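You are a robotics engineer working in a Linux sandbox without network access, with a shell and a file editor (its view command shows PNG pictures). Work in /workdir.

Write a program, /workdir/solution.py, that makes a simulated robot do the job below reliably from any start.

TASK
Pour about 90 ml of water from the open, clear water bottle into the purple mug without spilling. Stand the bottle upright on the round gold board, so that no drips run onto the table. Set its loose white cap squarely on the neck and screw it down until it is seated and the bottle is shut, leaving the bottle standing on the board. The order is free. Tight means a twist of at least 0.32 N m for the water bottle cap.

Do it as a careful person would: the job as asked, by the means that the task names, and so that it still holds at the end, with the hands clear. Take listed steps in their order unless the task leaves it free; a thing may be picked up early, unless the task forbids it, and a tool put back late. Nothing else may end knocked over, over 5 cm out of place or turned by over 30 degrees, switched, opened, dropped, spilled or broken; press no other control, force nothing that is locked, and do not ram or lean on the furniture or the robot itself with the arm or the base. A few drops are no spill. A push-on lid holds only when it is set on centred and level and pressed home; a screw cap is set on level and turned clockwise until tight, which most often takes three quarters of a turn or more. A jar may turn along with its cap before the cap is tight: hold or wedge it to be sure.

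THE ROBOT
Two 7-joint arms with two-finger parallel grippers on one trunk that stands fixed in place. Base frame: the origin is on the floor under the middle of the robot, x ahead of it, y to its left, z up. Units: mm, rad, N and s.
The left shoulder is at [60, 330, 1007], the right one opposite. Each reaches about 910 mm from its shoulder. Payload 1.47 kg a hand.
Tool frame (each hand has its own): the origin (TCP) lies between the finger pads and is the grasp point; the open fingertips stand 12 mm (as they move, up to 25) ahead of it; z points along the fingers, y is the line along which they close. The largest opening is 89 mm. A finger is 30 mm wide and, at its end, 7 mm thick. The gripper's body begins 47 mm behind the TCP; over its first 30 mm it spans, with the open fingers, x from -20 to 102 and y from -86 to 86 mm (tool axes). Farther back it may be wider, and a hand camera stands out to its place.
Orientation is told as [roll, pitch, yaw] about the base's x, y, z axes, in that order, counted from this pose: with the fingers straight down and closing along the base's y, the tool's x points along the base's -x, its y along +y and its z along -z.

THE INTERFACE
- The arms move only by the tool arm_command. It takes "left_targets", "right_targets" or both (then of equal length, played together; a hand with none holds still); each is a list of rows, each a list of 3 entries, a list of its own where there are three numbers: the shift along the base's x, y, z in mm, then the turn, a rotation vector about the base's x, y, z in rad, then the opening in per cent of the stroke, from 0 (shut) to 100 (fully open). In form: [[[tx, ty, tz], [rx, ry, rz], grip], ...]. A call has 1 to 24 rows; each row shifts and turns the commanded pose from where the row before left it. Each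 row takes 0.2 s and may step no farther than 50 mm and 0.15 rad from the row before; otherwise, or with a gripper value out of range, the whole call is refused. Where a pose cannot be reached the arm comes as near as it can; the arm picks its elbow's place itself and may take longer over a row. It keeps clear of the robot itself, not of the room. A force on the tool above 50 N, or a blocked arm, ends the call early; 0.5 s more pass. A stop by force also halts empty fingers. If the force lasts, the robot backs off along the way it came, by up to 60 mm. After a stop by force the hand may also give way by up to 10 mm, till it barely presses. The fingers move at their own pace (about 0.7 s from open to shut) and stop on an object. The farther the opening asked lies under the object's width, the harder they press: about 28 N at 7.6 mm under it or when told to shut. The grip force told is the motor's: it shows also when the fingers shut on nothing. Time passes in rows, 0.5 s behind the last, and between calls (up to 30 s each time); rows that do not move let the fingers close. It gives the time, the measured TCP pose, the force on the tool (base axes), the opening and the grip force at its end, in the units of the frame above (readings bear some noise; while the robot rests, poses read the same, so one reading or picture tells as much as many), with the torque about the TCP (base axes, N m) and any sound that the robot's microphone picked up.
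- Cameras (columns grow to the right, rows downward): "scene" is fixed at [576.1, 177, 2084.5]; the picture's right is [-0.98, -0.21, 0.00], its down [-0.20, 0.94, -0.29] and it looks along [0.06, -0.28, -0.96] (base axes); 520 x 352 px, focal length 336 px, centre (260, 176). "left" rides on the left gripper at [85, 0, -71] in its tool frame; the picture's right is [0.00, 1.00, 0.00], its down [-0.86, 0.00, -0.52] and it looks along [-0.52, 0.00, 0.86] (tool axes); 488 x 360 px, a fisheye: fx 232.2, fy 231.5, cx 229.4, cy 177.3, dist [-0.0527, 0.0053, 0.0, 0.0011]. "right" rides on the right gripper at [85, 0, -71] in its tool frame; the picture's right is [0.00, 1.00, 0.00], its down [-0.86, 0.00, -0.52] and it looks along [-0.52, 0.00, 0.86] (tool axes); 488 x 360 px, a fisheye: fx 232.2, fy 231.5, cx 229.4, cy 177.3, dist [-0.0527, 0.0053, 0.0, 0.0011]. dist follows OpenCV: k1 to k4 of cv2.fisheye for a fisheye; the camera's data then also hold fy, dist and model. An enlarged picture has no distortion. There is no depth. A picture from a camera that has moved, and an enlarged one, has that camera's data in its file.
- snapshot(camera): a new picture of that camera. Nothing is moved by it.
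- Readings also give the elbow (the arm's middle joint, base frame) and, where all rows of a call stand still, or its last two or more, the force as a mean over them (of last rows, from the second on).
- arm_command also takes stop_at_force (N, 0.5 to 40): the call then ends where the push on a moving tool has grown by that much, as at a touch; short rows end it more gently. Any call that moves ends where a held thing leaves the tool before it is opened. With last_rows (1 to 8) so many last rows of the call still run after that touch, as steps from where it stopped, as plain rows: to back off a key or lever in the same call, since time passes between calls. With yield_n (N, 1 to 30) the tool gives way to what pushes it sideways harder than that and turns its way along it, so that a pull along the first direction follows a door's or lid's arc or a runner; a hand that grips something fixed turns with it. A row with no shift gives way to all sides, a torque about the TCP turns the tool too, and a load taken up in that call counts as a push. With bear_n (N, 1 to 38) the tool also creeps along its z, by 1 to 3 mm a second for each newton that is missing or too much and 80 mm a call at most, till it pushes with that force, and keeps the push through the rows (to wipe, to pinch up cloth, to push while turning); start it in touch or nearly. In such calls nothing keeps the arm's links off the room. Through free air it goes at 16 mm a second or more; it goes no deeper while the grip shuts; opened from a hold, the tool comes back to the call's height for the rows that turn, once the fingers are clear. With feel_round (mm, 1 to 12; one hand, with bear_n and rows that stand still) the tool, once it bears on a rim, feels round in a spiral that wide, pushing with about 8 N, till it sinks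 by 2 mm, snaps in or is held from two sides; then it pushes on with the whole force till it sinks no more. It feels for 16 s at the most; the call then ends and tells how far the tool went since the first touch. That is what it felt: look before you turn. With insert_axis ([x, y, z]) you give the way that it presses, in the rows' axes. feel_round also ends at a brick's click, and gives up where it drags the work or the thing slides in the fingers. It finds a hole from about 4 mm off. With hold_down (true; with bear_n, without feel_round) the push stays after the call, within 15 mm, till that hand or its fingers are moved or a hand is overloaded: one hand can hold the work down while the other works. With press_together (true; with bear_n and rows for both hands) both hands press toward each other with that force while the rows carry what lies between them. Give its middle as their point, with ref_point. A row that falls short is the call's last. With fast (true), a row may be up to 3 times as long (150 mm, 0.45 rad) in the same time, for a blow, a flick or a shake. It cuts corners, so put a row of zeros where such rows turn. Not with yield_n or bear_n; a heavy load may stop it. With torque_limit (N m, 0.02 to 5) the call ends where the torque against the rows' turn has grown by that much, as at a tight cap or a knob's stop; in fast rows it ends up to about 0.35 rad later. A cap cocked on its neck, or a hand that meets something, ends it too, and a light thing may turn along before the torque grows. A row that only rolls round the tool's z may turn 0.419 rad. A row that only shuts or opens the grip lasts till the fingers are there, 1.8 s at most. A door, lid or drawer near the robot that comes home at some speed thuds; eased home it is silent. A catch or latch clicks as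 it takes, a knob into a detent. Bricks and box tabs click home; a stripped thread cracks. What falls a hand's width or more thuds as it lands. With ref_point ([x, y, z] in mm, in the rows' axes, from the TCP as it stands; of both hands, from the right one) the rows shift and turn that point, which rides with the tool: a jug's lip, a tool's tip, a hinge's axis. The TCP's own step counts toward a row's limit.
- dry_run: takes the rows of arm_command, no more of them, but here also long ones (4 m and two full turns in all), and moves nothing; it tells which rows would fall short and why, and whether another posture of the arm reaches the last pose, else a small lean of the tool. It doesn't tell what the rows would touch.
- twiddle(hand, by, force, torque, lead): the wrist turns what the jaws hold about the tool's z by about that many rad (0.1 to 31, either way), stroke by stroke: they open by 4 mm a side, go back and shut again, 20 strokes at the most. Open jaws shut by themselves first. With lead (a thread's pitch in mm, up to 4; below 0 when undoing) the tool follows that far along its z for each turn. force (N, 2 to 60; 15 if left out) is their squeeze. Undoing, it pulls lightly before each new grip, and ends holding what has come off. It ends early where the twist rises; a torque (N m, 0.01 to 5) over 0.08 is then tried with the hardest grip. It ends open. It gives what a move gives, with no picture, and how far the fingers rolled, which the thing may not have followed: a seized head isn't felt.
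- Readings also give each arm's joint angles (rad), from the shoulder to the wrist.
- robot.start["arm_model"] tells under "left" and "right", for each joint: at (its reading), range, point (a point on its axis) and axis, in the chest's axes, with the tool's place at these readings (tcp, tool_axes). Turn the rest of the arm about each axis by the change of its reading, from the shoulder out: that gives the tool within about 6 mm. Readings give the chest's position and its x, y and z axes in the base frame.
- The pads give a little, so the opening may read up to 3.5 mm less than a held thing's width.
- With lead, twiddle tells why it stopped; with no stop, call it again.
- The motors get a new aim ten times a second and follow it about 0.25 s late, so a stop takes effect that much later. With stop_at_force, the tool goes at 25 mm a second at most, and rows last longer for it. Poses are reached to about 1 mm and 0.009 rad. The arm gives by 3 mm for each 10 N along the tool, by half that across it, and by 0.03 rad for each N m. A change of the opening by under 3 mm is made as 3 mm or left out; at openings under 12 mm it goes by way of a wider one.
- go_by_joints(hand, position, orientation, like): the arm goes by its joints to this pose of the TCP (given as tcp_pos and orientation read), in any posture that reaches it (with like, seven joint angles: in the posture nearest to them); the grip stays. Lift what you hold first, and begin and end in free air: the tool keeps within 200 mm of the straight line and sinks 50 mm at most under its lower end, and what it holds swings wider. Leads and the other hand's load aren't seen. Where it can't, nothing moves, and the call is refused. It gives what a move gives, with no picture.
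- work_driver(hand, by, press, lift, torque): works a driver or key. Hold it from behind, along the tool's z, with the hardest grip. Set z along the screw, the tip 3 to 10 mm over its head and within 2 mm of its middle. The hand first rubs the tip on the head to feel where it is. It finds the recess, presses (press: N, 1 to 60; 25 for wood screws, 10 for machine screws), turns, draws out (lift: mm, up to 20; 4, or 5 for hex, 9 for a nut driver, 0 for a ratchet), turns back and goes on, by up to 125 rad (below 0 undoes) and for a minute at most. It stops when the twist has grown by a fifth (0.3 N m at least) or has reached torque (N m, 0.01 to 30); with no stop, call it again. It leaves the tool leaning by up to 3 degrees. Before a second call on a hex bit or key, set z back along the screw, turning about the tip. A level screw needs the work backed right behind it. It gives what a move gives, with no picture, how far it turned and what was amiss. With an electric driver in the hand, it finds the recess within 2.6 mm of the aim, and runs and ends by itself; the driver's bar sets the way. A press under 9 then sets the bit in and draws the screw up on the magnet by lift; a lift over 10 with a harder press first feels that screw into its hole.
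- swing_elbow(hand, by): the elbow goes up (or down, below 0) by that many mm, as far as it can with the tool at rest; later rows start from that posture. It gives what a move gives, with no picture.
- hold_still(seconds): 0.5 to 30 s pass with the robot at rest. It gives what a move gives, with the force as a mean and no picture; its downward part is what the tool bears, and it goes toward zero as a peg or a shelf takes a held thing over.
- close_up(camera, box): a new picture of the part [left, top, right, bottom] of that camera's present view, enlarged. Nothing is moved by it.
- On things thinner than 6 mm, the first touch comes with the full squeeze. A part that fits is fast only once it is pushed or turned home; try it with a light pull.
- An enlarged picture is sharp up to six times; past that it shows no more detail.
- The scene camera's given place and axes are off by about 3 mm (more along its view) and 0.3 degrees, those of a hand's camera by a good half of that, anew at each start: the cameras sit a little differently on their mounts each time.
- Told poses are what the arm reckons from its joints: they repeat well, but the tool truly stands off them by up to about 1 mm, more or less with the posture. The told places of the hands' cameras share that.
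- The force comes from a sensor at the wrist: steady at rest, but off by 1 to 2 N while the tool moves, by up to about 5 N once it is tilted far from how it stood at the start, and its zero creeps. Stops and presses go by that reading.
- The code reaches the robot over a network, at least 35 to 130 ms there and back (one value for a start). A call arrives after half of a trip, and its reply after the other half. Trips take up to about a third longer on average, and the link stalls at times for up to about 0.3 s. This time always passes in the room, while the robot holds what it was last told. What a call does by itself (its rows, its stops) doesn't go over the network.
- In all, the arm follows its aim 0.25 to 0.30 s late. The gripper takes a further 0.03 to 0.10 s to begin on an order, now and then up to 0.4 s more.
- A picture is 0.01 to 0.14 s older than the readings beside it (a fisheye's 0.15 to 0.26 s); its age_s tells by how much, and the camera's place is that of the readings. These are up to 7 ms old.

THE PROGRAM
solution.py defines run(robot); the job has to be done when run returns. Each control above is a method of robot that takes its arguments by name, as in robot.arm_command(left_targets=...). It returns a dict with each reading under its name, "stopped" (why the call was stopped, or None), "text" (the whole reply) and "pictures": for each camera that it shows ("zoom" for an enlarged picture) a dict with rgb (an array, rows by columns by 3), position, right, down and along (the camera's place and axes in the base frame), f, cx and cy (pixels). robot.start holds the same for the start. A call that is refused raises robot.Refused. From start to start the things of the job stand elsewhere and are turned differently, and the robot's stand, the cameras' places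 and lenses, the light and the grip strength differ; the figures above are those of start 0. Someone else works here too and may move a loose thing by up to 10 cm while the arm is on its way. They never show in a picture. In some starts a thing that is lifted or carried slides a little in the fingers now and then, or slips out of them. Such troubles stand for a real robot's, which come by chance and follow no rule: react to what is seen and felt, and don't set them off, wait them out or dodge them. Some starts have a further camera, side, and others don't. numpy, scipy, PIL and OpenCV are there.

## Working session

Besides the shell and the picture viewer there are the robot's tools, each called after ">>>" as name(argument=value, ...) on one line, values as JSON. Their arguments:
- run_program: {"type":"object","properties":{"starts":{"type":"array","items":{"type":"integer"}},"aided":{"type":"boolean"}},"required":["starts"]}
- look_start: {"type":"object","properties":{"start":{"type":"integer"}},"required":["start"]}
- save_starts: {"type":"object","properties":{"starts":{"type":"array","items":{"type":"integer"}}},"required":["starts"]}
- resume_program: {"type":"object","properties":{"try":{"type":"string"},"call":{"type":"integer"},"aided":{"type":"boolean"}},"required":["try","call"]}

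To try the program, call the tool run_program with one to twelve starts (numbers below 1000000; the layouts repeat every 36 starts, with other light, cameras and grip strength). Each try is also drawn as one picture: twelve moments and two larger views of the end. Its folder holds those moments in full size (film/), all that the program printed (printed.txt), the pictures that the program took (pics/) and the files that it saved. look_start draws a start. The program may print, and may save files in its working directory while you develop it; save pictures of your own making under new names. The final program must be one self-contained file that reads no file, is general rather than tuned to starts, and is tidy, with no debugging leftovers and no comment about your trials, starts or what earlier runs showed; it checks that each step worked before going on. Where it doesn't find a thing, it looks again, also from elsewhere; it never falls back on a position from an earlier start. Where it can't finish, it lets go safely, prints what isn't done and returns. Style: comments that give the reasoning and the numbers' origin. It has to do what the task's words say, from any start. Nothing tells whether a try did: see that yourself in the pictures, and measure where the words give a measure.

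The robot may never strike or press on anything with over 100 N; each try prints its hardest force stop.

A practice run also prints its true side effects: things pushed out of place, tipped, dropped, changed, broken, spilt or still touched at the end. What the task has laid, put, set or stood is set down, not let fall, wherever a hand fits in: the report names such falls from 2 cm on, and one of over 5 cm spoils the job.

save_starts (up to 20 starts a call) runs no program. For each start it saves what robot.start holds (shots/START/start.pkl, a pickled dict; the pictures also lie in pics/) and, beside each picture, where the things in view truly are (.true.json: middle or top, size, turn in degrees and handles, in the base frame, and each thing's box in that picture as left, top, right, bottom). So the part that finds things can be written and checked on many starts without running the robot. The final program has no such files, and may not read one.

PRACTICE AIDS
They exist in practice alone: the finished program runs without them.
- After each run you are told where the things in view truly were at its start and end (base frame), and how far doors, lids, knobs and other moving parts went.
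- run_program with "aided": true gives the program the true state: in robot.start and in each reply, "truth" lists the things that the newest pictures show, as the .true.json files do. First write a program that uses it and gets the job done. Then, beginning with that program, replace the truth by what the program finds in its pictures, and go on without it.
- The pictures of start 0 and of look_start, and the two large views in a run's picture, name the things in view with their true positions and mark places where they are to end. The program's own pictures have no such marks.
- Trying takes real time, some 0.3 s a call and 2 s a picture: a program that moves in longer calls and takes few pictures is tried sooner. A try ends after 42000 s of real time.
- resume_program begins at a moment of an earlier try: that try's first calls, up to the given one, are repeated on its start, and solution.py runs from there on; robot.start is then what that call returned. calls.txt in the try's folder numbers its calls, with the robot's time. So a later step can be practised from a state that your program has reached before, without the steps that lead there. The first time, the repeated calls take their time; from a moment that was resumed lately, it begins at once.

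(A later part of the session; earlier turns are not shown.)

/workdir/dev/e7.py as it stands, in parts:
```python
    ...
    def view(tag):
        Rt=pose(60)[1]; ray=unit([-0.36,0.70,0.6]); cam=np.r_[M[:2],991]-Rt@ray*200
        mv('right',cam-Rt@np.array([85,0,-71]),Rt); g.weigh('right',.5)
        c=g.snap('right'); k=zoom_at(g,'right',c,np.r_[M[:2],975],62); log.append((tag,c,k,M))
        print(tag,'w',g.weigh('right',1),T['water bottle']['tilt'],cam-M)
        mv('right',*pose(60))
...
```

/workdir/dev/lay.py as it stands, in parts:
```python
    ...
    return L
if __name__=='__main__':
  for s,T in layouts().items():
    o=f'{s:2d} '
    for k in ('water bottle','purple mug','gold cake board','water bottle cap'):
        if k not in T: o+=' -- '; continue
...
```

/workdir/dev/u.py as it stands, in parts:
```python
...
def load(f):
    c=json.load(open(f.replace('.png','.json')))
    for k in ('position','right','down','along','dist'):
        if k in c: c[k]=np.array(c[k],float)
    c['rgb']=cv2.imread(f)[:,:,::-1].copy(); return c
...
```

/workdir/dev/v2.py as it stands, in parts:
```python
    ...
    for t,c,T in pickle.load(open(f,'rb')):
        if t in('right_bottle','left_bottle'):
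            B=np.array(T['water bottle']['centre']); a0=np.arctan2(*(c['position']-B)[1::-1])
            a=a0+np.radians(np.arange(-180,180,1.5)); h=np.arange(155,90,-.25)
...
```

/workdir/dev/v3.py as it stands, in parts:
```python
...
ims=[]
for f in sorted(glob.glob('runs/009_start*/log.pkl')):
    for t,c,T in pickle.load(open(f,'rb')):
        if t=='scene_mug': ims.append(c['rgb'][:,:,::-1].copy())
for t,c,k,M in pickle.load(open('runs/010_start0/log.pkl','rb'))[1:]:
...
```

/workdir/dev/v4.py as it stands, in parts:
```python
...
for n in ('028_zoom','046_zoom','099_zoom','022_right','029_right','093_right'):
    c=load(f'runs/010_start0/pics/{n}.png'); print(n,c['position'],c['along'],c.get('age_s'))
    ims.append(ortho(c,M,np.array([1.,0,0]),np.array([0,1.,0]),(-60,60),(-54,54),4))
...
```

View /workdir/dev/m1.png

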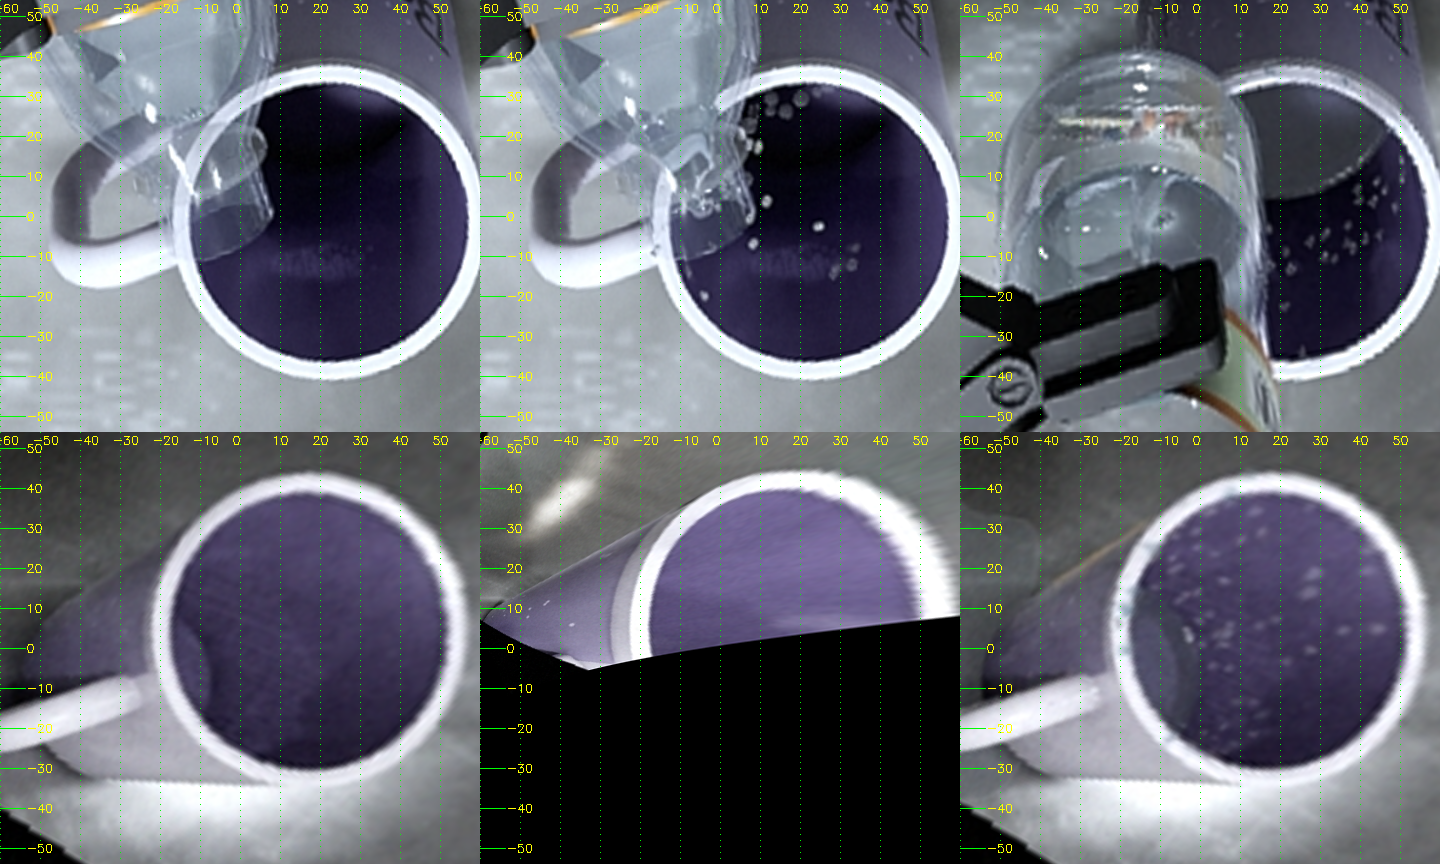

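```bash
cd /workdir; mkdir -p src; cat > src/a_head.py <<'E'
"""Pour 90 ml from the bottle into the mug, cap the bottle, stand it on the board.

The right hand holds the bottle from the side throughout; the left hand brings the
cap. Things are found by matching their round edges in the pictures, and are looked
at again just before they are touched. Units: mm, rad, N, s, ml.
"""
import warnings

import cv2
import numpy as np
from scipy.spatial.transform import Rotation

UP = np.array([0.0, 0.0, 1.0])

# Sizes of the work place and of the things, as measured. Heights count from the foot.
TABLE = 900.0
BOARD_RADIUS, BOARD_THICK = 120.0, 3.0
MUG_HEIGHT, MUG_INNER, MUG_OUTER = 91.0, 34.6, 38.7
MUG_FLOOR = 6.0
HANDLE_REACH, HANDLE_TOP = 77.0, 82.0
CAP_RADIUS, CAP_HEIGHT = 16.0, 14.0
BOTTLE_HEIGHT, NECK_RADIUS, LABEL_RADIUS = 211.5, 13.5, 32.5
BANDS = ((104.5, 109.0), (141.1, 145.5))  # the label's two orange bands, from and to
LABEL_MIDDLE = 125.0


class Trouble(Exception):
    """The job cannot go on; the text tells why."""


# ---------------------------------------------------------------- geometry

def unit(v):
    return np.asarray(v, float) / np.linalg.norm(v, axis=-1, keepdims=True)


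def at(xy, z):
    return np.array([xy[0], xy[1], z], float)


def apart(a, b):
    """Distance as seen from above."""
    return float(np.hypot(a[0] - b[0], a[1] - b[1]))


def turned(vector):
    return Rotation.from_rotvec(vector).as_matrix()


def turn_of(matrix):
    return Rotation.from_matrix(matrix).as_rotvec()


def facing(yaw, pitch=0.0, roll=0.0):
    """Tool axes (columns): fingers along yaw, pitched down, then rolled to the right.

    With neither pitch nor roll the fingers lie level and the camera is on top.
    """
    level = np.array([[0.0, 0.0, 1.0], [0.0, -1.0, 0.0], [1.0, 0.0, 0.0]])
    return Rotation.from_euler("ZYX", [yaw, pitch, roll]).as_matrix() @ level


E
cat > src/b_see.py <<'E'
# ---------------------------------------------------------------- pictures

# Every place of the table that either arm can reach, in cells of 4 mm.
CELL = 4.0
PLAN = np.stack(np.meshgrid(np.arange(240, 1040, CELL), np.arange(-700, 540, CELL)), -1)


class View:
    """A picture with its camera, split into the colour measures that tell things apart."""

    def __init__(self, picture):
        self.picture = picture
        self.position = np.array(picture["position"], float)
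        self.axes = np.array([picture[k] for k in ("right", "down", "along")], float)
        rgb = cv2.GaussianBlur(picture["rgb"].astype(np.float32), (0, 0), 0.7)
        self.height, self.width = rgb.shape[:2]
        # The room is mostly steel and white, so its median hue is the camera's cast.
        some = rgb[::4, ::4].reshape(-1, 3)
        some = some[(some.min(1) > 35) & (some.max(1) < 240)]
        if len(some) > 100:
            rgb /= np.clip(np.median(some / some[:, 1:2], 0), 0.8, 1.25)
        r, g, b = cv2.split(rgb)
        total = r + g + b + 40  # the constant keeps the grain of dark parts from counting
        self.light = np.log(g + 15)
        self.orange = (1.5 * r - g - 0.5 * b) / total
        self.yellow = (np.minimum(r, g) - b) / total
        self.purple = np.minimum(b - g, b - r + 2 * (r - g)) / total
        self.colour = (rgb.max(2) - rgb.min(2)) / total

    def project(self, points):
        """Pixel places of base-frame points; far off the picture for points behind it."""
        p = self.picture
        x, y, z = np.moveaxis((points - self.position) @ self.axes.T, -1, 0)
        if p.get("model") == "fisheye":
            off = np.hypot(x, y) + 1e-9
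            t = np.arctan2(off, z)
            scale = t * np.polyval([*p["dist"][::-1], 1.0], t * t) / off
        else:
            scale = 1 / np.maximum(z, 1e-6)
        scale = np.where(z > 1, scale, 1e3)
        return np.stack([p["cx"] + p["f"] * x * scale,
                         p["cy"] + p.get("fy", p["f"]) * y * scale], -1)

    def sample(self, measure, points):
        """A measure's values at base-frame points; NaN outside the picture."""
        uv = np.clip(self.project(points) - 0.5, -9, 9999).astype(np.float32)
        uv = uv.reshape(len(points), -1, 2)
        return cv2.remap(measure, uv, None, cv2.INTER_LINEAR,
                         borderValue=np.nan).reshape(points.shape[:-1])

    def plan(self, measure, z, shift=0.0):
        """A measure laid onto the level plane at height z."""
        return self.sample(measure, np.dstack([PLAN + shift, np.full(PLAN.shape[:2], z)]))

    def shows(self, point, margin=8):
        u, v = self.project(point)
        return margin < u < self.width - margin and margin < v < self.height - margin


def ring_mean(plan, inner, outer):
    """At each cell, the plan's mean over a ring around it."""
    n = int(outer / CELL) + 1
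    radius = CELL * np.hypot(*np.mgrid[-n:n + 1, -n:n + 1])
    kernel = ((radius >= inner) & (radius <= outer)).astype(np.float32)
    return cv2.filter2D(plan, -1, kernel / kernel.sum(), borderType=cv2.BORDER_REPLICATE)


def board_map(view):
    """High where a yellow disc of the board's size ends all round."""
    yellow = np.clip(np.nan_to_num(view.plan(view.yellow, TABLE + BOARD_THICK)) / 0.12, 0, 1)
    return (ring_mean(yellow, 0, BOARD_RADIUS)
            - ring_mean(yellow, BOARD_RADIUS + 4, BOARD_RADIUS + 30))


def mug_map(view):
    """High where a purple disc lies inside a lighter ring at the height of the rim."""
    z = TABLE + MUG_HEIGHT
    purple = ring_mean(np.nan_to_num(view.plan(view.purple, z)), 0, 28)
    light = np.nan_to_num(view.plan(view.light, z), nan=3.0)
    rim = ring_mean(light, MUG_INNER, MUG_OUTER) - ring_mean(light, 0, 30)
    return np.clip(purple / 0.1, 0, 1) * np.clip(rim, 0, 1.5)


def bottle_map(view):
    """High where two orange bands face the camera with no orange between them.

    The clear bottle itself hardly shows; eggs and the board are orange all through.
    """
    toward = np.arctan2(*np.moveaxis(view.position[:2] - PLAN, -1, 0)[::-1])
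    scores = []
    for angle in (-0.9, -0.45, 0.0, 0.45, 0.9):
        shift = LABEL_RADIUS * np.dstack([np.cos(toward + angle), np.sin(toward + angle)])
        low, high, lower_field, upper_field = (
            view.plan(view.orange, TABLE + h, shift)
            for h in (np.mean(BANDS[0]), np.mean(BANDS[1]), 117.0, 133.0))
        contrast = np.minimum(low, high) - np.maximum(lower_field, upper_field)
        scores.append(np.clip(np.nan_to_num(contrast) / 0.15, -0.5, 1))
    return np.mean(scores, 0)


def cap_map(view):
    """High where a colourless spot of the cap's size is lighter than all around it.

    Two of the eight sides may fail: there the camera sees the cap's own wall.
    """
    z = TABLE + CAP_HEIGHT
    top = ring_mean(np.nan_to_num(view.plan(view.light, z)), 0, 12)
    around = [view.plan(view.light, z, (CAP_RADIUS + 6) * np.array([np.cos(a), np.sin(a)]))
              for a in np.arange(8) * np.pi / 4]
    contrast = np.sort(np.nan_to_num(top - np.array(around)), 0)[2]
    colour = ring_mean(np.nan_to_num(view.plan(view.colour, z)), 0, 12)
    return np.clip(contrast, 0, 0.6) * (colour < 0.06)


def peaks(score, least, count):
    """The best few places of a map that score at least so much."""
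    score, found = score.copy(), []
    while len(found) < count and score.max() >= least:
        found.append(PLAN.reshape(-1, 2)[score.argmax()])
        score[np.linalg.norm(PLAN - found[-1], axis=-1) < 35] = -1
    return found


def climb(score, start, span, rounds):
    """The parameters with the best score, by a grid that narrows round the best so far.

    score(trials, step) rates many trials at once; step tells the grid's coarseness, so
    that edges can be looked for widely at first and sharply at the end.
    """
    ticks = np.linspace(-1, 1, 9 if len(start) < 3 else 7)
    grid = np.stack(np.meshgrid(*[ticks] * len(start)), -1).reshape(-1, len(start))
    best, span = np.array(start, float), np.array(span, float)
    for _ in range(rounds):
        trials = best + grid * span
        scores = score(trials, span[0] * (ticks[1] - ticks[0]))
        best, span = trials[scores.argmax()], span * 0.55
    return best, float(scores.max())


def edge_share(view, measure, points, across, full):
    """How well a measure rises across an outline: 1 if by far more than `full` all along."""
    rise = view.sample(measure, points + across) - view.sample(measure, points - across)
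    rise = np.nan_to_num(rise)
    return (rise / np.hypot(rise, full)).mean(-1)


def circle(count, first=0.0, last=2 * np.pi):
    angles = first + (np.arange(count) + 0.5) / count * (last - first)
    return np.stack([np.cos(angles), np.sin(angles), 0 * angles], -1)


def fit_rim(view, guess, span):
    """The middle of the mug's rim and the quality of the match: white outside purple."""
    ring, z = circle(60), TABLE + MUG_HEIGHT

    def score(trials, step):
        middles = np.c_[trials, np.full(len(trials), z)][:, None]
        return edge_share(view, view.light, middles + MUG_INNER * ring,
                          ring * np.clip(step, 1.5, 4), 0.6)

    xy, quality = climb(score, guess[:2], [span, span], 7)
    inside = view.sample(view.purple, at(xy, z) + 25 * ring[None])
    return at(xy, z), quality * (np.mean(inside > 0.03) > 0.4)


def fit_cap(view, guess, span):
    """The middle of the lying cap's top and the quality of the match."""
    ring, z = circle(60), TABLE + CAP_HEIGHT

    def score(trials, step):
        middles = np.c_[trials, np.full(len(trials), z)][:, None]
        return edge_share(view, view.light, middles + (CAP_RADIUS - 0.3) * ring,
                          -ring * np.clip(step, 1.0, 4), 0.15)

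    xy, quality = climb(score, guess[:2], [span, span], 7)
    return at(xy, z), quality


def label_share(view, middles, axes, step):
    """How well the label's orange bands match, for many middles and axes of the bottle.

    The far side shows through the clear wall; the flanks are too foreshortened to use.
    """
    near = view.position - middles
    near = unit(near - axes * (near * axes).sum(-1, keepdims=True))
    frames = np.stack([near, np.cross(axes, near), axes], 1)
    arcs = LABEL_RADIUS * np.r_[circle(15, -1.2, 1.2), circle(11, np.pi - 1.0, np.pi + 1.0)]
    points = np.concatenate([arcs + UP * (h - LABEL_MIDDLE) for band in BANDS for h in band])
    across = np.repeat([1, -1, 1, -1], len(arcs))[:, None] * UP * np.clip(step, 1.0, 2.2)
    return edge_share(view, view.orange, middles[:, None] + points @ frames, across @ frames, 0.12)


def fit_standing(view, guess, span, floor=TABLE):
    """The foot of the standing bottle and the quality of the match."""
    def score(trials, step):
        middles = np.c_[trials, np.full(len(trials), floor + LABEL_MIDDLE)]
        return label_share(view, middles, np.tile(UP, (len(trials), 1)), step)

    xy, quality = climb(score, guess[:2], [span, span], 7)
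    return at(xy, floor), quality


E
cat > dev/t1.py <<'E'
import sys,glob,pickle,time,json
exec(open('/workdir/src/a_head.py').read()+open('/workdir/src/b_see.py').read())
np.set_printoptions(precision=2,suppress=True,linewidth=200)
def true(T,k):
    t=T[k]; c=np.array(t['centre'][:2])
    if k=='purple mug': c=c-19.5*np.array([np.cos(np.radians(t['yaw'])),np.sin(np.radians(t['yaw']))])
    return c
def rep(m,c):
    d=np.linalg.norm(PLAN-c,axis=-1); near=d<25
    p=PLAN[near][m[near].argmax()]
    return f"{m[near].max():.2f}/{m[d>60].max():.2f} e{np.linalg.norm(p-c):2.0f}"
if __name__=='__main__':
  for f in sorted(glob.glob('runs/009_start*/log.pkl')):
    L=pickle.load(open(f,'rb')); V={t:View(c) for t,c,T in L}; T=L[-1][2]
    print(f[14:17],end=' ')
    for name,fn in (('gold cake board',board_map),('purple mug',mug_map),('water bottle',bottle_map),('water bottle cap',cap_map)):
        t0=time.time(); ms=[fn(V[k]) for k in ('scene2','right','left')]; c=true(T,name)
        print('\n   ',name[-6:],' | '.join(rep(m,c) for m in ms+[sum(ms)]),round(time.time()-t0,1),end='')
    print()
    for tag,name,fn in (('scene_mug','purple mug',fit_rim),('right_bottle','water bottle',fit_standing),('right','water bottle',fit_standing),('right_cap','water bottle cap',fit_cap),('left_cap','water bottle cap',fit_cap)):
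        if tag in V:
            c=true(T,name); p,q=fn(V[tag],c+[5,-5],16); print('    ',tag,p[:2]-c,round(q,2),end='')
    print()
E
python3 dev/t1.py
```

```text
101 
     board 0.91/0.37 e 4 | 0.94/0.39 e 6 | 0.89/0.36 e 4 | 2.70/1.06 e 0 0.0
    le mug 1.37/0.05 e 3 | 1.20/0.16 e 5 | 0.75/0.41 e 5 | 2.87/0.41 e 3 0.0
    bottle 0.39/0.17 e 7 | 0.68/0.36 e 2 | 0.80/0.36 e 5 | 1.48/0.35 e 2 0.2
    le cap 0.60/0.60 e 8 | 0.60/0.56 e19 | 0.22/0.58 e14 | 1.21/0.63 e 6 0.1
     scene_mug [-2.36  0.1 ] 0.84     right_bottle [ 2.9  -3.75] 0.62     right [ 1.54 -2.36] 0.1     right_cap [ 2.92 -3.08] 0.94     left_cap [-15.94 -13.67] 0.2
102 
     board 0.64/0.47 e 6 | 0.87/0.34 e 2 | 0.74/0.46 e 9 | 2.18/1.13 e 2 0.0
    le mug 1.47/0.47 e 3 | 0.09/0.08 e24 | 1.08/0.44 e 6 | 2.38/0.47 e 2 0.0
    bottle 0.49/0.23 e 2 | 0.81/0.44 e 2 | 0.62/0.38 e 4 | 1.64/0.39 e 4 0.2
    le cap 0.60/0.50 e 7 | 0.03/0.57 e18 | 0.37/0.60 e 7 | 0.97/0.64 e 7 0.1
     scene_mug [-0.45  1.5 ] 0.93     right_bottle [-0.01 -1.  ] 0.68     right [-0.43  0.16] 0.17     right_cap [0.86 2.68] 0.19     left_cap [ 1.16 -1.82] 0.97
103 
     board 0.97/0.40 e11 | 0.88/0.38 e 3 | 0.89/0.44 e 9 | 2.72/1.17 e 6 0.0
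    le mug 1.50/0.13 e 6 | 0.00/0.27 e25 | 1.12/0.57 e 1 | 2.57/0.57 e 6 0.0
    bottle -0.00/0.04 e18 | 0.40/0.52 e 2 | 0.48/0.51 e 2 | 0.88/0.35 e 2 0.2
    le cap 0.28/0.60 e10 | 0.60/0.52 e17 | 0.16/0.60 e13 | 0.88/0.60 e10 0.1
     scene_mug [5.48 6.13] 0.89     right_bottle [2.21 2.63] 0.57     right [1.51 4.25] 0.18     right_cap [1.   0.79] 0.96     left_cap [-10.25   6.7 ] 0.47
104 
     board 0.93/0.35 e 2 | 0.93/0.36 e 2 | 0.83/0.44 e 4 | 2.69/1.15 e 2 0.0
    le mug 1.50/0.50 e 4 | 1.13/0.06 e 4 | 0.69/0.35 e 4 | 3.32/0.50 e 4 0.0
    bottle 0.12/0.05 e 1 | 0.89/0.49 e 1 | 0.78/0.46 e 1 | 1.79/0.37 e 1 0.2
    le cap 0.56/0.51 e 4 | 0.60/0.47 e13 | 0.60/0.60 e 8 | 1.76/0.81 e 4 0.1
     scene_mug [-0.52 -3.21] 0.94     right_bottle [-0.56  0.9 ] 0.67     right [-0.84  2.33] 0.17     right_cap [-1.37 -0.74] 0.97     left_cap [-2.5 -1. ] 0.95
105 
     board 0.79/0.50 e13 | 0.93/0.37 e 5 | 0.94/0.38 e 6 | 2.53/1.19 e 5 0.0
    le mug 1.50/0.11 e14 | 0.10/0.08 e23 | 0.99/0.28 e 6 | 1.98/0.28 e 6 0.0
    bottle -0.00/0.30 e23 | 0.82/0.45 e 6 | 0.00/0.39 e24 | 0.81/0.38 e 6 0.2
    le cap 0.42/0.60 e13 | 0.60/0.60 e 8 | 0.60/0.60 e 4 | 1.37/0.62 e 6 0.1
     scene_mug [ 2.63 -9.09] 0.93     right_bottle [-2.8  -7.21] 0.53     right [-2.89 -7.37] 0.16     right_cap [-2.2  -1.59] 0.98     left_cap [-0.81  4.52] 0.98
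106 
     board 0.94/0.40 e 6 | 0.88/0.36 e 3 | 0.93/0.37 e 3 | 2.67/1.08 e 3 0.0
    le mug 1.50/0.15 e 8 | 0.06/0.09 e21 | 1.16/0.12 e 3 | 2.66/0.23 e 3 0.0
    bottle -0.00/0.10 e25 | 0.82/0.49 e 1 | 0.00/0.43 e24 | 0.81/0.41 e 1 0.1
    le cap 0.09/0.55 e14 | 0.58/0.53 e14 | 0.60/0.57 e 3 | 0.90/0.58 e10 0.1
     scene_mug [-0.3  -6.15] 0.92     right_bottle [ 2.38 -0.61] 0.53     right [ 3.77 -1.2 ] 0.16     right_cap [ 3.9  -0.45] 0.66     left_cap [-1.04  1.21] 0.98
107 
     board 0.92/0.39 e 8 | 0.93/0.36 e 2 | 0.92/0.36 e 2 | 2.73/1.08 e 2 0.0
    le mug 1.50/0.32 e11 | 0.03/0.06 e23 | 0.95/0.33 e 2 | 2.39/0.44 e 3 0.0
    bottle -0.00/0.26 e21 | 0.80/0.43 e 3 | 0.09/0.39 e 5 | 0.71/0.36 e 1 0.2
    le cap 0.35/0.60 e 8 | 0.60/0.59 e12 | 0.60/0.60 e 4 | 1.51/0.60 e 4 0.1
     scene_mug [-0.39 -7.35] 0.94     right_bottle [ 4.03 -1.  ] 0.58     right [ 3.04 -1.3 ] 0.13     right_cap [3.2  0.21] 0.98     left_cap [0.05 2.18] 0.98
108 
     board 0.88/0.49 e12 | 0.88/0.37 e 7 | 0.93/0.36 e 3 | 2.54/1.18 e 3 0.0
    le mug 1.50/0.34 e13 | 0.03/0.18 e23 | 0.69/0.56 e 4 | 2.09/0.56 e 9 0.0
    bottle -0.00/0.20 e 8 | 0.85/0.30 e 5 | 0.00/0.36 e 9 | 0.85/0.34 e 5 0.2
    le cap 0.25/0.60 e10 | 0.60/0.60 e11 | 0.12/0.59 e22 | 0.85/0.63 e 8 0.1
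     scene_mug [-10.45  -4.91] 0.93     right_bottle [0.33 3.39] 0.47     right [1.37 3.18] 0.15     right_cap [1.78 3.66] 0.92     left_cap [-13.85  12.24] 0.31
109 
     board 0.96/0.36 e 4 | 0.89/0.38 e 7 | 0.94/0.38 e 4 | 2.77/1.09 e 4 0.0
    le mug 1.50/0.20 e 2 | 0.69/0.08 e 2 | 1.06/0.44 e 9 | 3.10/0.44 e 2 0.0
    bottle -0.00/0.24 e24 | 0.95/0.45 e 9 | 0.32/0.39 e 1 | 0.75/0.39 e 5 0.1
    le cap 0.33/0.58 e 2 | 0.60/0.60 e13 | 0.36/0.56 e 7 | 1.22/0.73 e 2 0.1
     scene_mug [-0.89  2.18] 0.9     right_bottle [-0.29  7.64] 0.61     right [-0.54  7.71] 0.3     right_cap [-0.34  3.  ] 0.91     left_cap [-0.14  4.6 ] 0.39
110 
     board 0.19/0.13 e 8 | 0.87/0.35 e 1 | 0.92/0.37 e 3 | 1.97/0.82 e 3 0.0
    le mug 1.37/0.17 e 7 | 0.01/0.24 e25 | 1.03/0.08 e 5 | 2.07/0.24 e 6 0.0
    bottle 0.62/0.10 e 7 | 0.84/0.49 e 1 | 0.00/0.44 e 4 | 1.22/0.43 e 5 0.1
    le cap 0.60/0.50 e 6 | 0.60/0.56 e15 | 0.60/0.60 e11 | 1.80/0.60 e 6 0.1
     scene_mug [6.69 3.  ] 0.91     right_bottle [ 1.5 -0.5] 0.5     right [ 1.95 -0.68] 0.15     right_cap [ 1.8 -1. ] 0.93     left_cap [-1.59 -1.96] 0.53
111 
     board 0.93/0.37 e 2 | 0.89/0.38 e 2 | 0.88/0.40 e 2 | 2.69/1.10 e 2 0.0
    le mug 1.50/0.18 e 2 | 0.28/0.07 e 9 | 1.09/0.53 e 9 | 2.75/0.53 e 3 0.0
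    bottle -0.00/0.03 e20 | 0.72/0.48 e 1 | 0.51/0.46 e 1 | 1.22/0.45 e 1 0.1
    le cap 0.00/0.60 e20 | 0.60/0.60 e16 | 0.00/0.60 e20 | 0.60/0.62 e16 0.1
     scene_mug [0.7  1.92] 0.96     right_bottle [ 1.82 -1.  ] 0.6     right [ 2.97 -1.11] 0.11     right_cap [ 2.75 -0.25] 0.95     left_cap [-22.09  -9.39] 0.28
113 
     board 0.92/0.35 e 1 | 0.91/0.40 e 5 | 0.88/0.38 e 3 | 2.68/1.09 e 3 0.0
    le mug 1.30/0.38 e 3 | 0.00/0.07 e25 | 1.43/0.26 e 4 | 2.58/0.38 e 3 0.0
    bottle 0.44/0.10 e 2 | 0.48/0.05 e13 | 0.61/0.40 e 2 | 1.03/0.03 e 4 0.1
    le cap 0.60/0.60 e 6 | 0.60/0.60 e 3 | 0.06/0.52 e 4 | 1.25/0.74 e 3 0.1
     scene_mug [-4.15 -1.37] 0.91     right_bottle [7.62 9.35] 0.57     right [10.07 10.6 ] 0.06     right_cap [0.8  4.54] 0.91     left_cap [1.   1.59] 0.65
```

```bash
cd /workdir; python3 - <<'E'
s=open('src/b_see.py').read()
i=s.index('def climb(')
s=s[:i]+'''def climb(score, start, span, step):
    """The parameters with the best score, by a grid that narrows round the best so far.

    score(trials, step) rates many trials at once. It is told the grid's step, so that
    it can look for edges loosely at first and sharply at the end.
    """
    best, span, step = (np.array(v, float) for v in (start, span, step))
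    for _ in range(5):
        ticks = [s * np.arange(-n, n + 1) for s, n in zip(step, np.ceil(span / step - 0.01))]
        trials = best + np.stack(np.meshgrid(*ticks), -1).reshape(-1, len(best))
        scores = score(trials, step[0])
        best, span, step = trials[scores.argmax()], np.minimum(span, 1.5 * step), step / 2
    return best, float(scores.max())


def edge_share(view, measure, points, across, full):
    """How well a measure rises across an outline: 1 if by far more than `full` all along."""
    rise = view.sample(measure, points + across) - view.sample(measure, points - across)
    rise = np.nan_to_num(rise)
    return (rise / np.hypot(rise, full)).mean(-1)


def circle(count, first=0.0, last=2 * np.pi):
    angles = first + (np.arange(count) + 0.5) / count * (last - first)
    return np.stack([np.cos(angles), np.sin(angles), 0 * angles], -1)


def fit_circle(view, measure, guess, span, radius, rise):
    """The middle of a level circle across which a measure rises outward, and the match."""
    ring, finest = circle(60), max(1.0, 1.5 * view.grain(guess))

    def score(trials, step):
        middles = np.c_[trials, np.full(len(trials), guess[2])][:, None]
        return edge_share(view, measure, middles + radius * ring, ring * max(step, finest), rise)

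    xy, quality = climb(score, guess[:2], [span, span], [3, 3])
    return at(xy, guess[2]), quality


def fit_rim(view, guess, span):
    """The middle of the mug's rim, which is white round the purple inside."""
    rim, quality = fit_circle(view, view.light, at(guess, TABLE + MUG_HEIGHT), span, MUG_INNER, 0.6)
    inside = view.sample(view.purple, rim + 25 * circle(30)[None])
    return rim, quality * (np.mean(inside > 0.03) > 0.4)


def fit_cap(view, guess, span):
    """The middle of the lying cap's top, which is lighter than its wall and the table."""
    return fit_circle(view, -view.light, at(guess, TABLE + CAP_HEIGHT), span, CAP_RADIUS - 0.3, 0.15)


def label_share(view, middles, axes, step):
    """How well the label's orange bands match, for many middles and axes of the bottle.

    The far side shows through the clear wall; the flanks are too foreshortened to use.
    """
    near = view.position - middles
    near = unit(near - axes * (near * axes).sum(-1, keepdims=True))
    frames = np.stack([near, np.cross(axes, near), axes], 1)
    arcs = LABEL_RADIUS * np.r_[circle(15, -1.2, 1.2), circle(11, np.pi - 1.0, np.pi + 1.0)]
    points = np.concatenate([arcs + UP * (h - LABEL_MIDDLE) for band in BANDS for h in band])
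    across = np.repeat([1, -1, 1, -1], len(arcs))[:, None] * UP
    across = across * np.clip(max(step, 1.5 * view.grain(middles[0])), 1.0, 2.2)
    return edge_share(view, view.orange, middles[:, None] + points @ frames, across @ frames, 0.12)


def fit_standing(view, guess, span, floor=TABLE):
    """The foot of the standing bottle."""
    def score(trials, step):
        middles = np.c_[trials, np.full(len(trials), floor + LABEL_MIDDLE)]
        return label_share(view, middles, np.tile(UP, (len(trials), 1)), step)

    xy, quality = climb(score, guess[:2], [span, span], [2, 2])
    return at(xy, floor), quality


def held_axes(swing):
    """The held bottle's axis in the tool frame, once it has swung between the pads."""
    return np.stack([np.cos(swing), 0 * swing, np.sin(swing)], -1)


def fit_held(view, pos, rot, guess, span):
    """How the bottle sits in the hand: its label's middle (tool x, y, z) and its swing."""
    def score(trials, step):
        return label_share(view, pos + trials[:, :3] @ rot.T, held_axes(trials[:, 3]) @ rot.T, step)

    return climb(score, guess, span, [2.5, 2.5, 2.5, 0.05])


'''
s=s.replace('''    def shows(self''','''    def grain(self, point):
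        """The size of a pixel at a point."""
        return np.linalg.norm(point - self.position) / self.picture["f"]

    def shows(self''')
open('src/b_see.py','w').write(s)
E
cat > dev/t2.py <<'E'
import sys,glob,pickle,time,json
exec(open('/workdir/src/a_head.py').read()+open('/workdir/src/b_see.py').read())
np.set_printoptions(precision=2,suppress=True,linewidth=200)
def load(f):
    c=json.load(open(f.replace('.png','.json')))
    for k in ('position','right','down','along','dist'):
        if k in c: c[k]=np.array(c[k],float)
    c['rgb']=cv2.imread(f)[:,:,::-1].copy(); return c
def tool(c):
    a=np.radians(31.2); y=c['right']; z=np.cos(a)*c['along']-np.sin(a)*c['down']; x=np.cross(y,z); R=np.c_[x,y,z]
    return c['position']-R@[85,0,-71],R
if __name__=='__main__':
  for d in ('011_start0','011_start36','011_start109','010_start0'):
    for f in sorted(glob.glob(f'runs/{d}/pics/*right.png'))[1:]:
        c=load(f); v=View(c); p,R=tool(c); t=time.time()
        h,q=fit_held(v,p,R,[0,0,0,0],[20,2.5,12,.2]); print(f[5:],h[:3],np.degrees(h[3]).round(1),round(q,2),round(time.time()-t,2))
E
python3 dev/t2.py; cut -c1-70 runs/011_start0/printed.txt;  cut -c1-70 runs/011_start109/printed.txt
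```

```text
011_start0/pics/010_right.png [ 0.31  1.25 -0.47] 0.0 0.43 0.21
011_start0/pics/012_right.png [-2.5   1.25 -0.78] -0.9 0.43 0.15
011_start0/pics/016_right.png [-4.22  1.25 -1.09] -1.3 0.39 0.15
011_start0/pics/018_right.png [-3.59  1.41 -1.56] -0.9 0.44 0.17
011_start0/pics/021_right.png [-3.44  1.56 -1.56] -1.1 0.39 0.17
011_start0/pics/023_right.png [-3.59  1.72 -1.25] -1.6 0.34 0.15
011_start0/pics/026_right.png [-3.59  1.72 -1.25] -1.6 0.33 0.16
011_start0/pics/028_right.png [-4.53  1.41 -0.94] -2.1 0.36 0.16
011_start0/pics/030_right.png [-3.28  1.56 -1.88] -1.6 0.31 0.15
011_start0/pics/033_right.png [-3.91  1.72 -1.41] -2.0 0.31 0.15
011_start0/pics/035_right.png [-3.91  1.25 -1.56] -1.6 0.38 0.16
011_start0/pics/037_right.png [-4.38  1.25 -1.25] -1.8 0.44 0.15
011_start0/pics/040_right.png [-4.84  1.41 -0.94] -2.0 0.43 0.19
011_start36/pics/010_right.png [ 0.16 -0.78  0.62] -0.2 0.43 0.16
011_start36/pics/013_right.png [ 0.16 -0.62  0.62] -0.4 0.43 0.15
011_start36/pics/016_right.png [ 0.16 -0.78  0.62] -0.2 0.46 0.14
011_start36/pics/019_right.png [ 0.78 -0.62  0.16] 0.2 0.49 0.16
011_start36/pics/021_right.png [ 0.62 -0.47  0.31] -0.2 0.43 0.16
011_start36/pics/023_right.png [ 0.31 -0.47  0.47] -0.4 0.36 0.16
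011_start36/pics/026_right.png [ 1.09 -0.16  0.  ] -0.2 0.36 0.15
011_start36/pics/028_right.png [ 1.09 -0.31  0.  ] 0.0 0.42 0.14
011_start36/pics/030_right.png [ 0.16 -0.62  0.62] -0.5 0.35 0.16
011_start36/pics/033_right.png [ 1.09 -0.16  0.  ] -0.2 0.36 0.15
011_start36/pics/035_right.png [ 0.94 -0.31  0.16] -0.2 0.41 0.15
011_start36/pics/037_right.png [ 0.31 -0.78  0.47] 0.0 0.49 0.19
011_start36/pics/040_right.png [ 0.47 -0.78  0.31] 0.0 0.49 0.17
011_start109/pics/010_right.png [-1.09 -0.78  3.44] -0.7 0.44 0.15
011_start109/pics/012_right.png [-0.78 -0.47  3.28] -0.7 0.44 0.17
011_start109/pics/016_right.png [-0.62 -0.47  3.12] -0.5 0.43 0.17
011_start109/pics/018_right.png [-0.78 -0.47  3.28] -0.5 0.47 0.15
011_start109/pics/021_right.png [-0.31 -0.62  2.97] -0.5 0.41 0.15
011_start109/pics/023_right.png [-0.31 -0.16  2.97] -0.7 0.34 0.15
011_start109/pics/026_right.png [-1.25  0.    3.91] -1.3 0.35 0.15
011_start109/pics/028_right.png [-0.78 -0.78  3.28] -0.7 0.41 0.18
011_start109/pics/030_right.png [-0.62  0.    3.28] -0.9 0.34 0.15
011_start109/pics/033_right.png [-1.09  0.16  3.75] -1.3 0.35 0.15
011_start109/pics/035_right.png [-0.78 -0.62  3.28] -0.7 0.41 0.17
011_start109/pics/037_right.png [-1.56 -0.47  2.81] -1.3 0.46 0.16
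011_start109/pics/040_right.png [-1.56 -0.47  2.81] -1.3 0.45 0.16
010_start0/pics/022_right.png [ 0.47  1.41 -1.09] -0.2 0.45 0.16
010_start0/pics/029_right.png [ 0.    1.88 -2.03] -1.6 0.29 0.16
010_start0/pics/040_right.png [-0.31  1.41 -1.88] -1.6 0.41 0.15
010_start0/pics/047_right.png [ 0.    1.88 -2.03] -1.8 0.29 0.16
010_start0/pics/057_right.png [-0.31  1.56 -1.88] -1.6 0.41 0.16
010_start0/pics/064_right.png [-0.31  1.72 -1.88] -2.0 0.28 0.15
010_start0/pics/075_right.png [-13.91   1.25   9.53] 7.5 0.36 0.16
010_start0/pics/082_right.png [-16.09   1.09  10.16] 4.3 0.19 0.15
010_start0/pics/093_right.png [-14.38   1.41   9.84] 7.3 0.37 0.19
grip 15.0 [-19.8   0.1   1.3] 0 58.9 26.5
lift 16.2 [-22.9  -0.4   0.8] 0 60.1 27.2
mid 20.7 [-23.4  -0.1   0. ] 1 58.3 25.4
0 23.8 [-23.5  -0.1   0.7] 1 58.3 24.9
60 26.8 [-22.6  -0.5  -0.6] 60 58.3 25.7
76 28.3 [-23.    0.8   0.2] 76 58.3 24.8
wait 43.9 [-22.9   0.1  -0. ] 76 58.3 25.3
60 45.3 [-22.8   0.1   0.1] 60 58.0 24.2
76 47.0 [-22.9   0.9  -0.2] 76 58.0 24.0
wait 62.6 [-23.    1.   -0.1] 76 58.0 24.0
60 64.0 [-23.1   0.7  -0.2] 60 58.0 24.7
0 67.1 [-23.4   0.4  -0.7] 1 58.0 23.7
wait 97.7 [-23.4   0.    0.1] 1 58.0 23.9
grip 14.7 [-19.6   0.2   1.4] 0 58.0 24.6
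lift 15.9 [-20.1   0.4   0.6] 0 58.4 24.9
mid 19.7 [-20.3   0.2   1. ] 0 58.0 24.6
0 22.5 [-19.7  -0.    0.7] 0 58.4 24.7
60 25.7 [-19.2  -0.    0.6] 60 58.4 25.0
76 27.3 [-19.4   0.2   1.3] 76 58.4 25.0
wait 43.0 [-19.5  -0.    1.5] 76 58.4 25.3
60 44.6 [-19.8   0.1   1. ] 60 58.4 24.7
76 46.2 [-19.6   0.4   1.1] 76 58.4 25.0
wait 62.0 [-19.6   0.4   1.1] 76 58.4 25.0
60 63.5 [-19.9   0.2   0.6] 60 58.4 24.9
0 66.7 [-19.9   0.   -0.2] 0 58.0 24.7
wait 97.4 [-19.7   0.2  -0.3] 0 58.0 24.2
```

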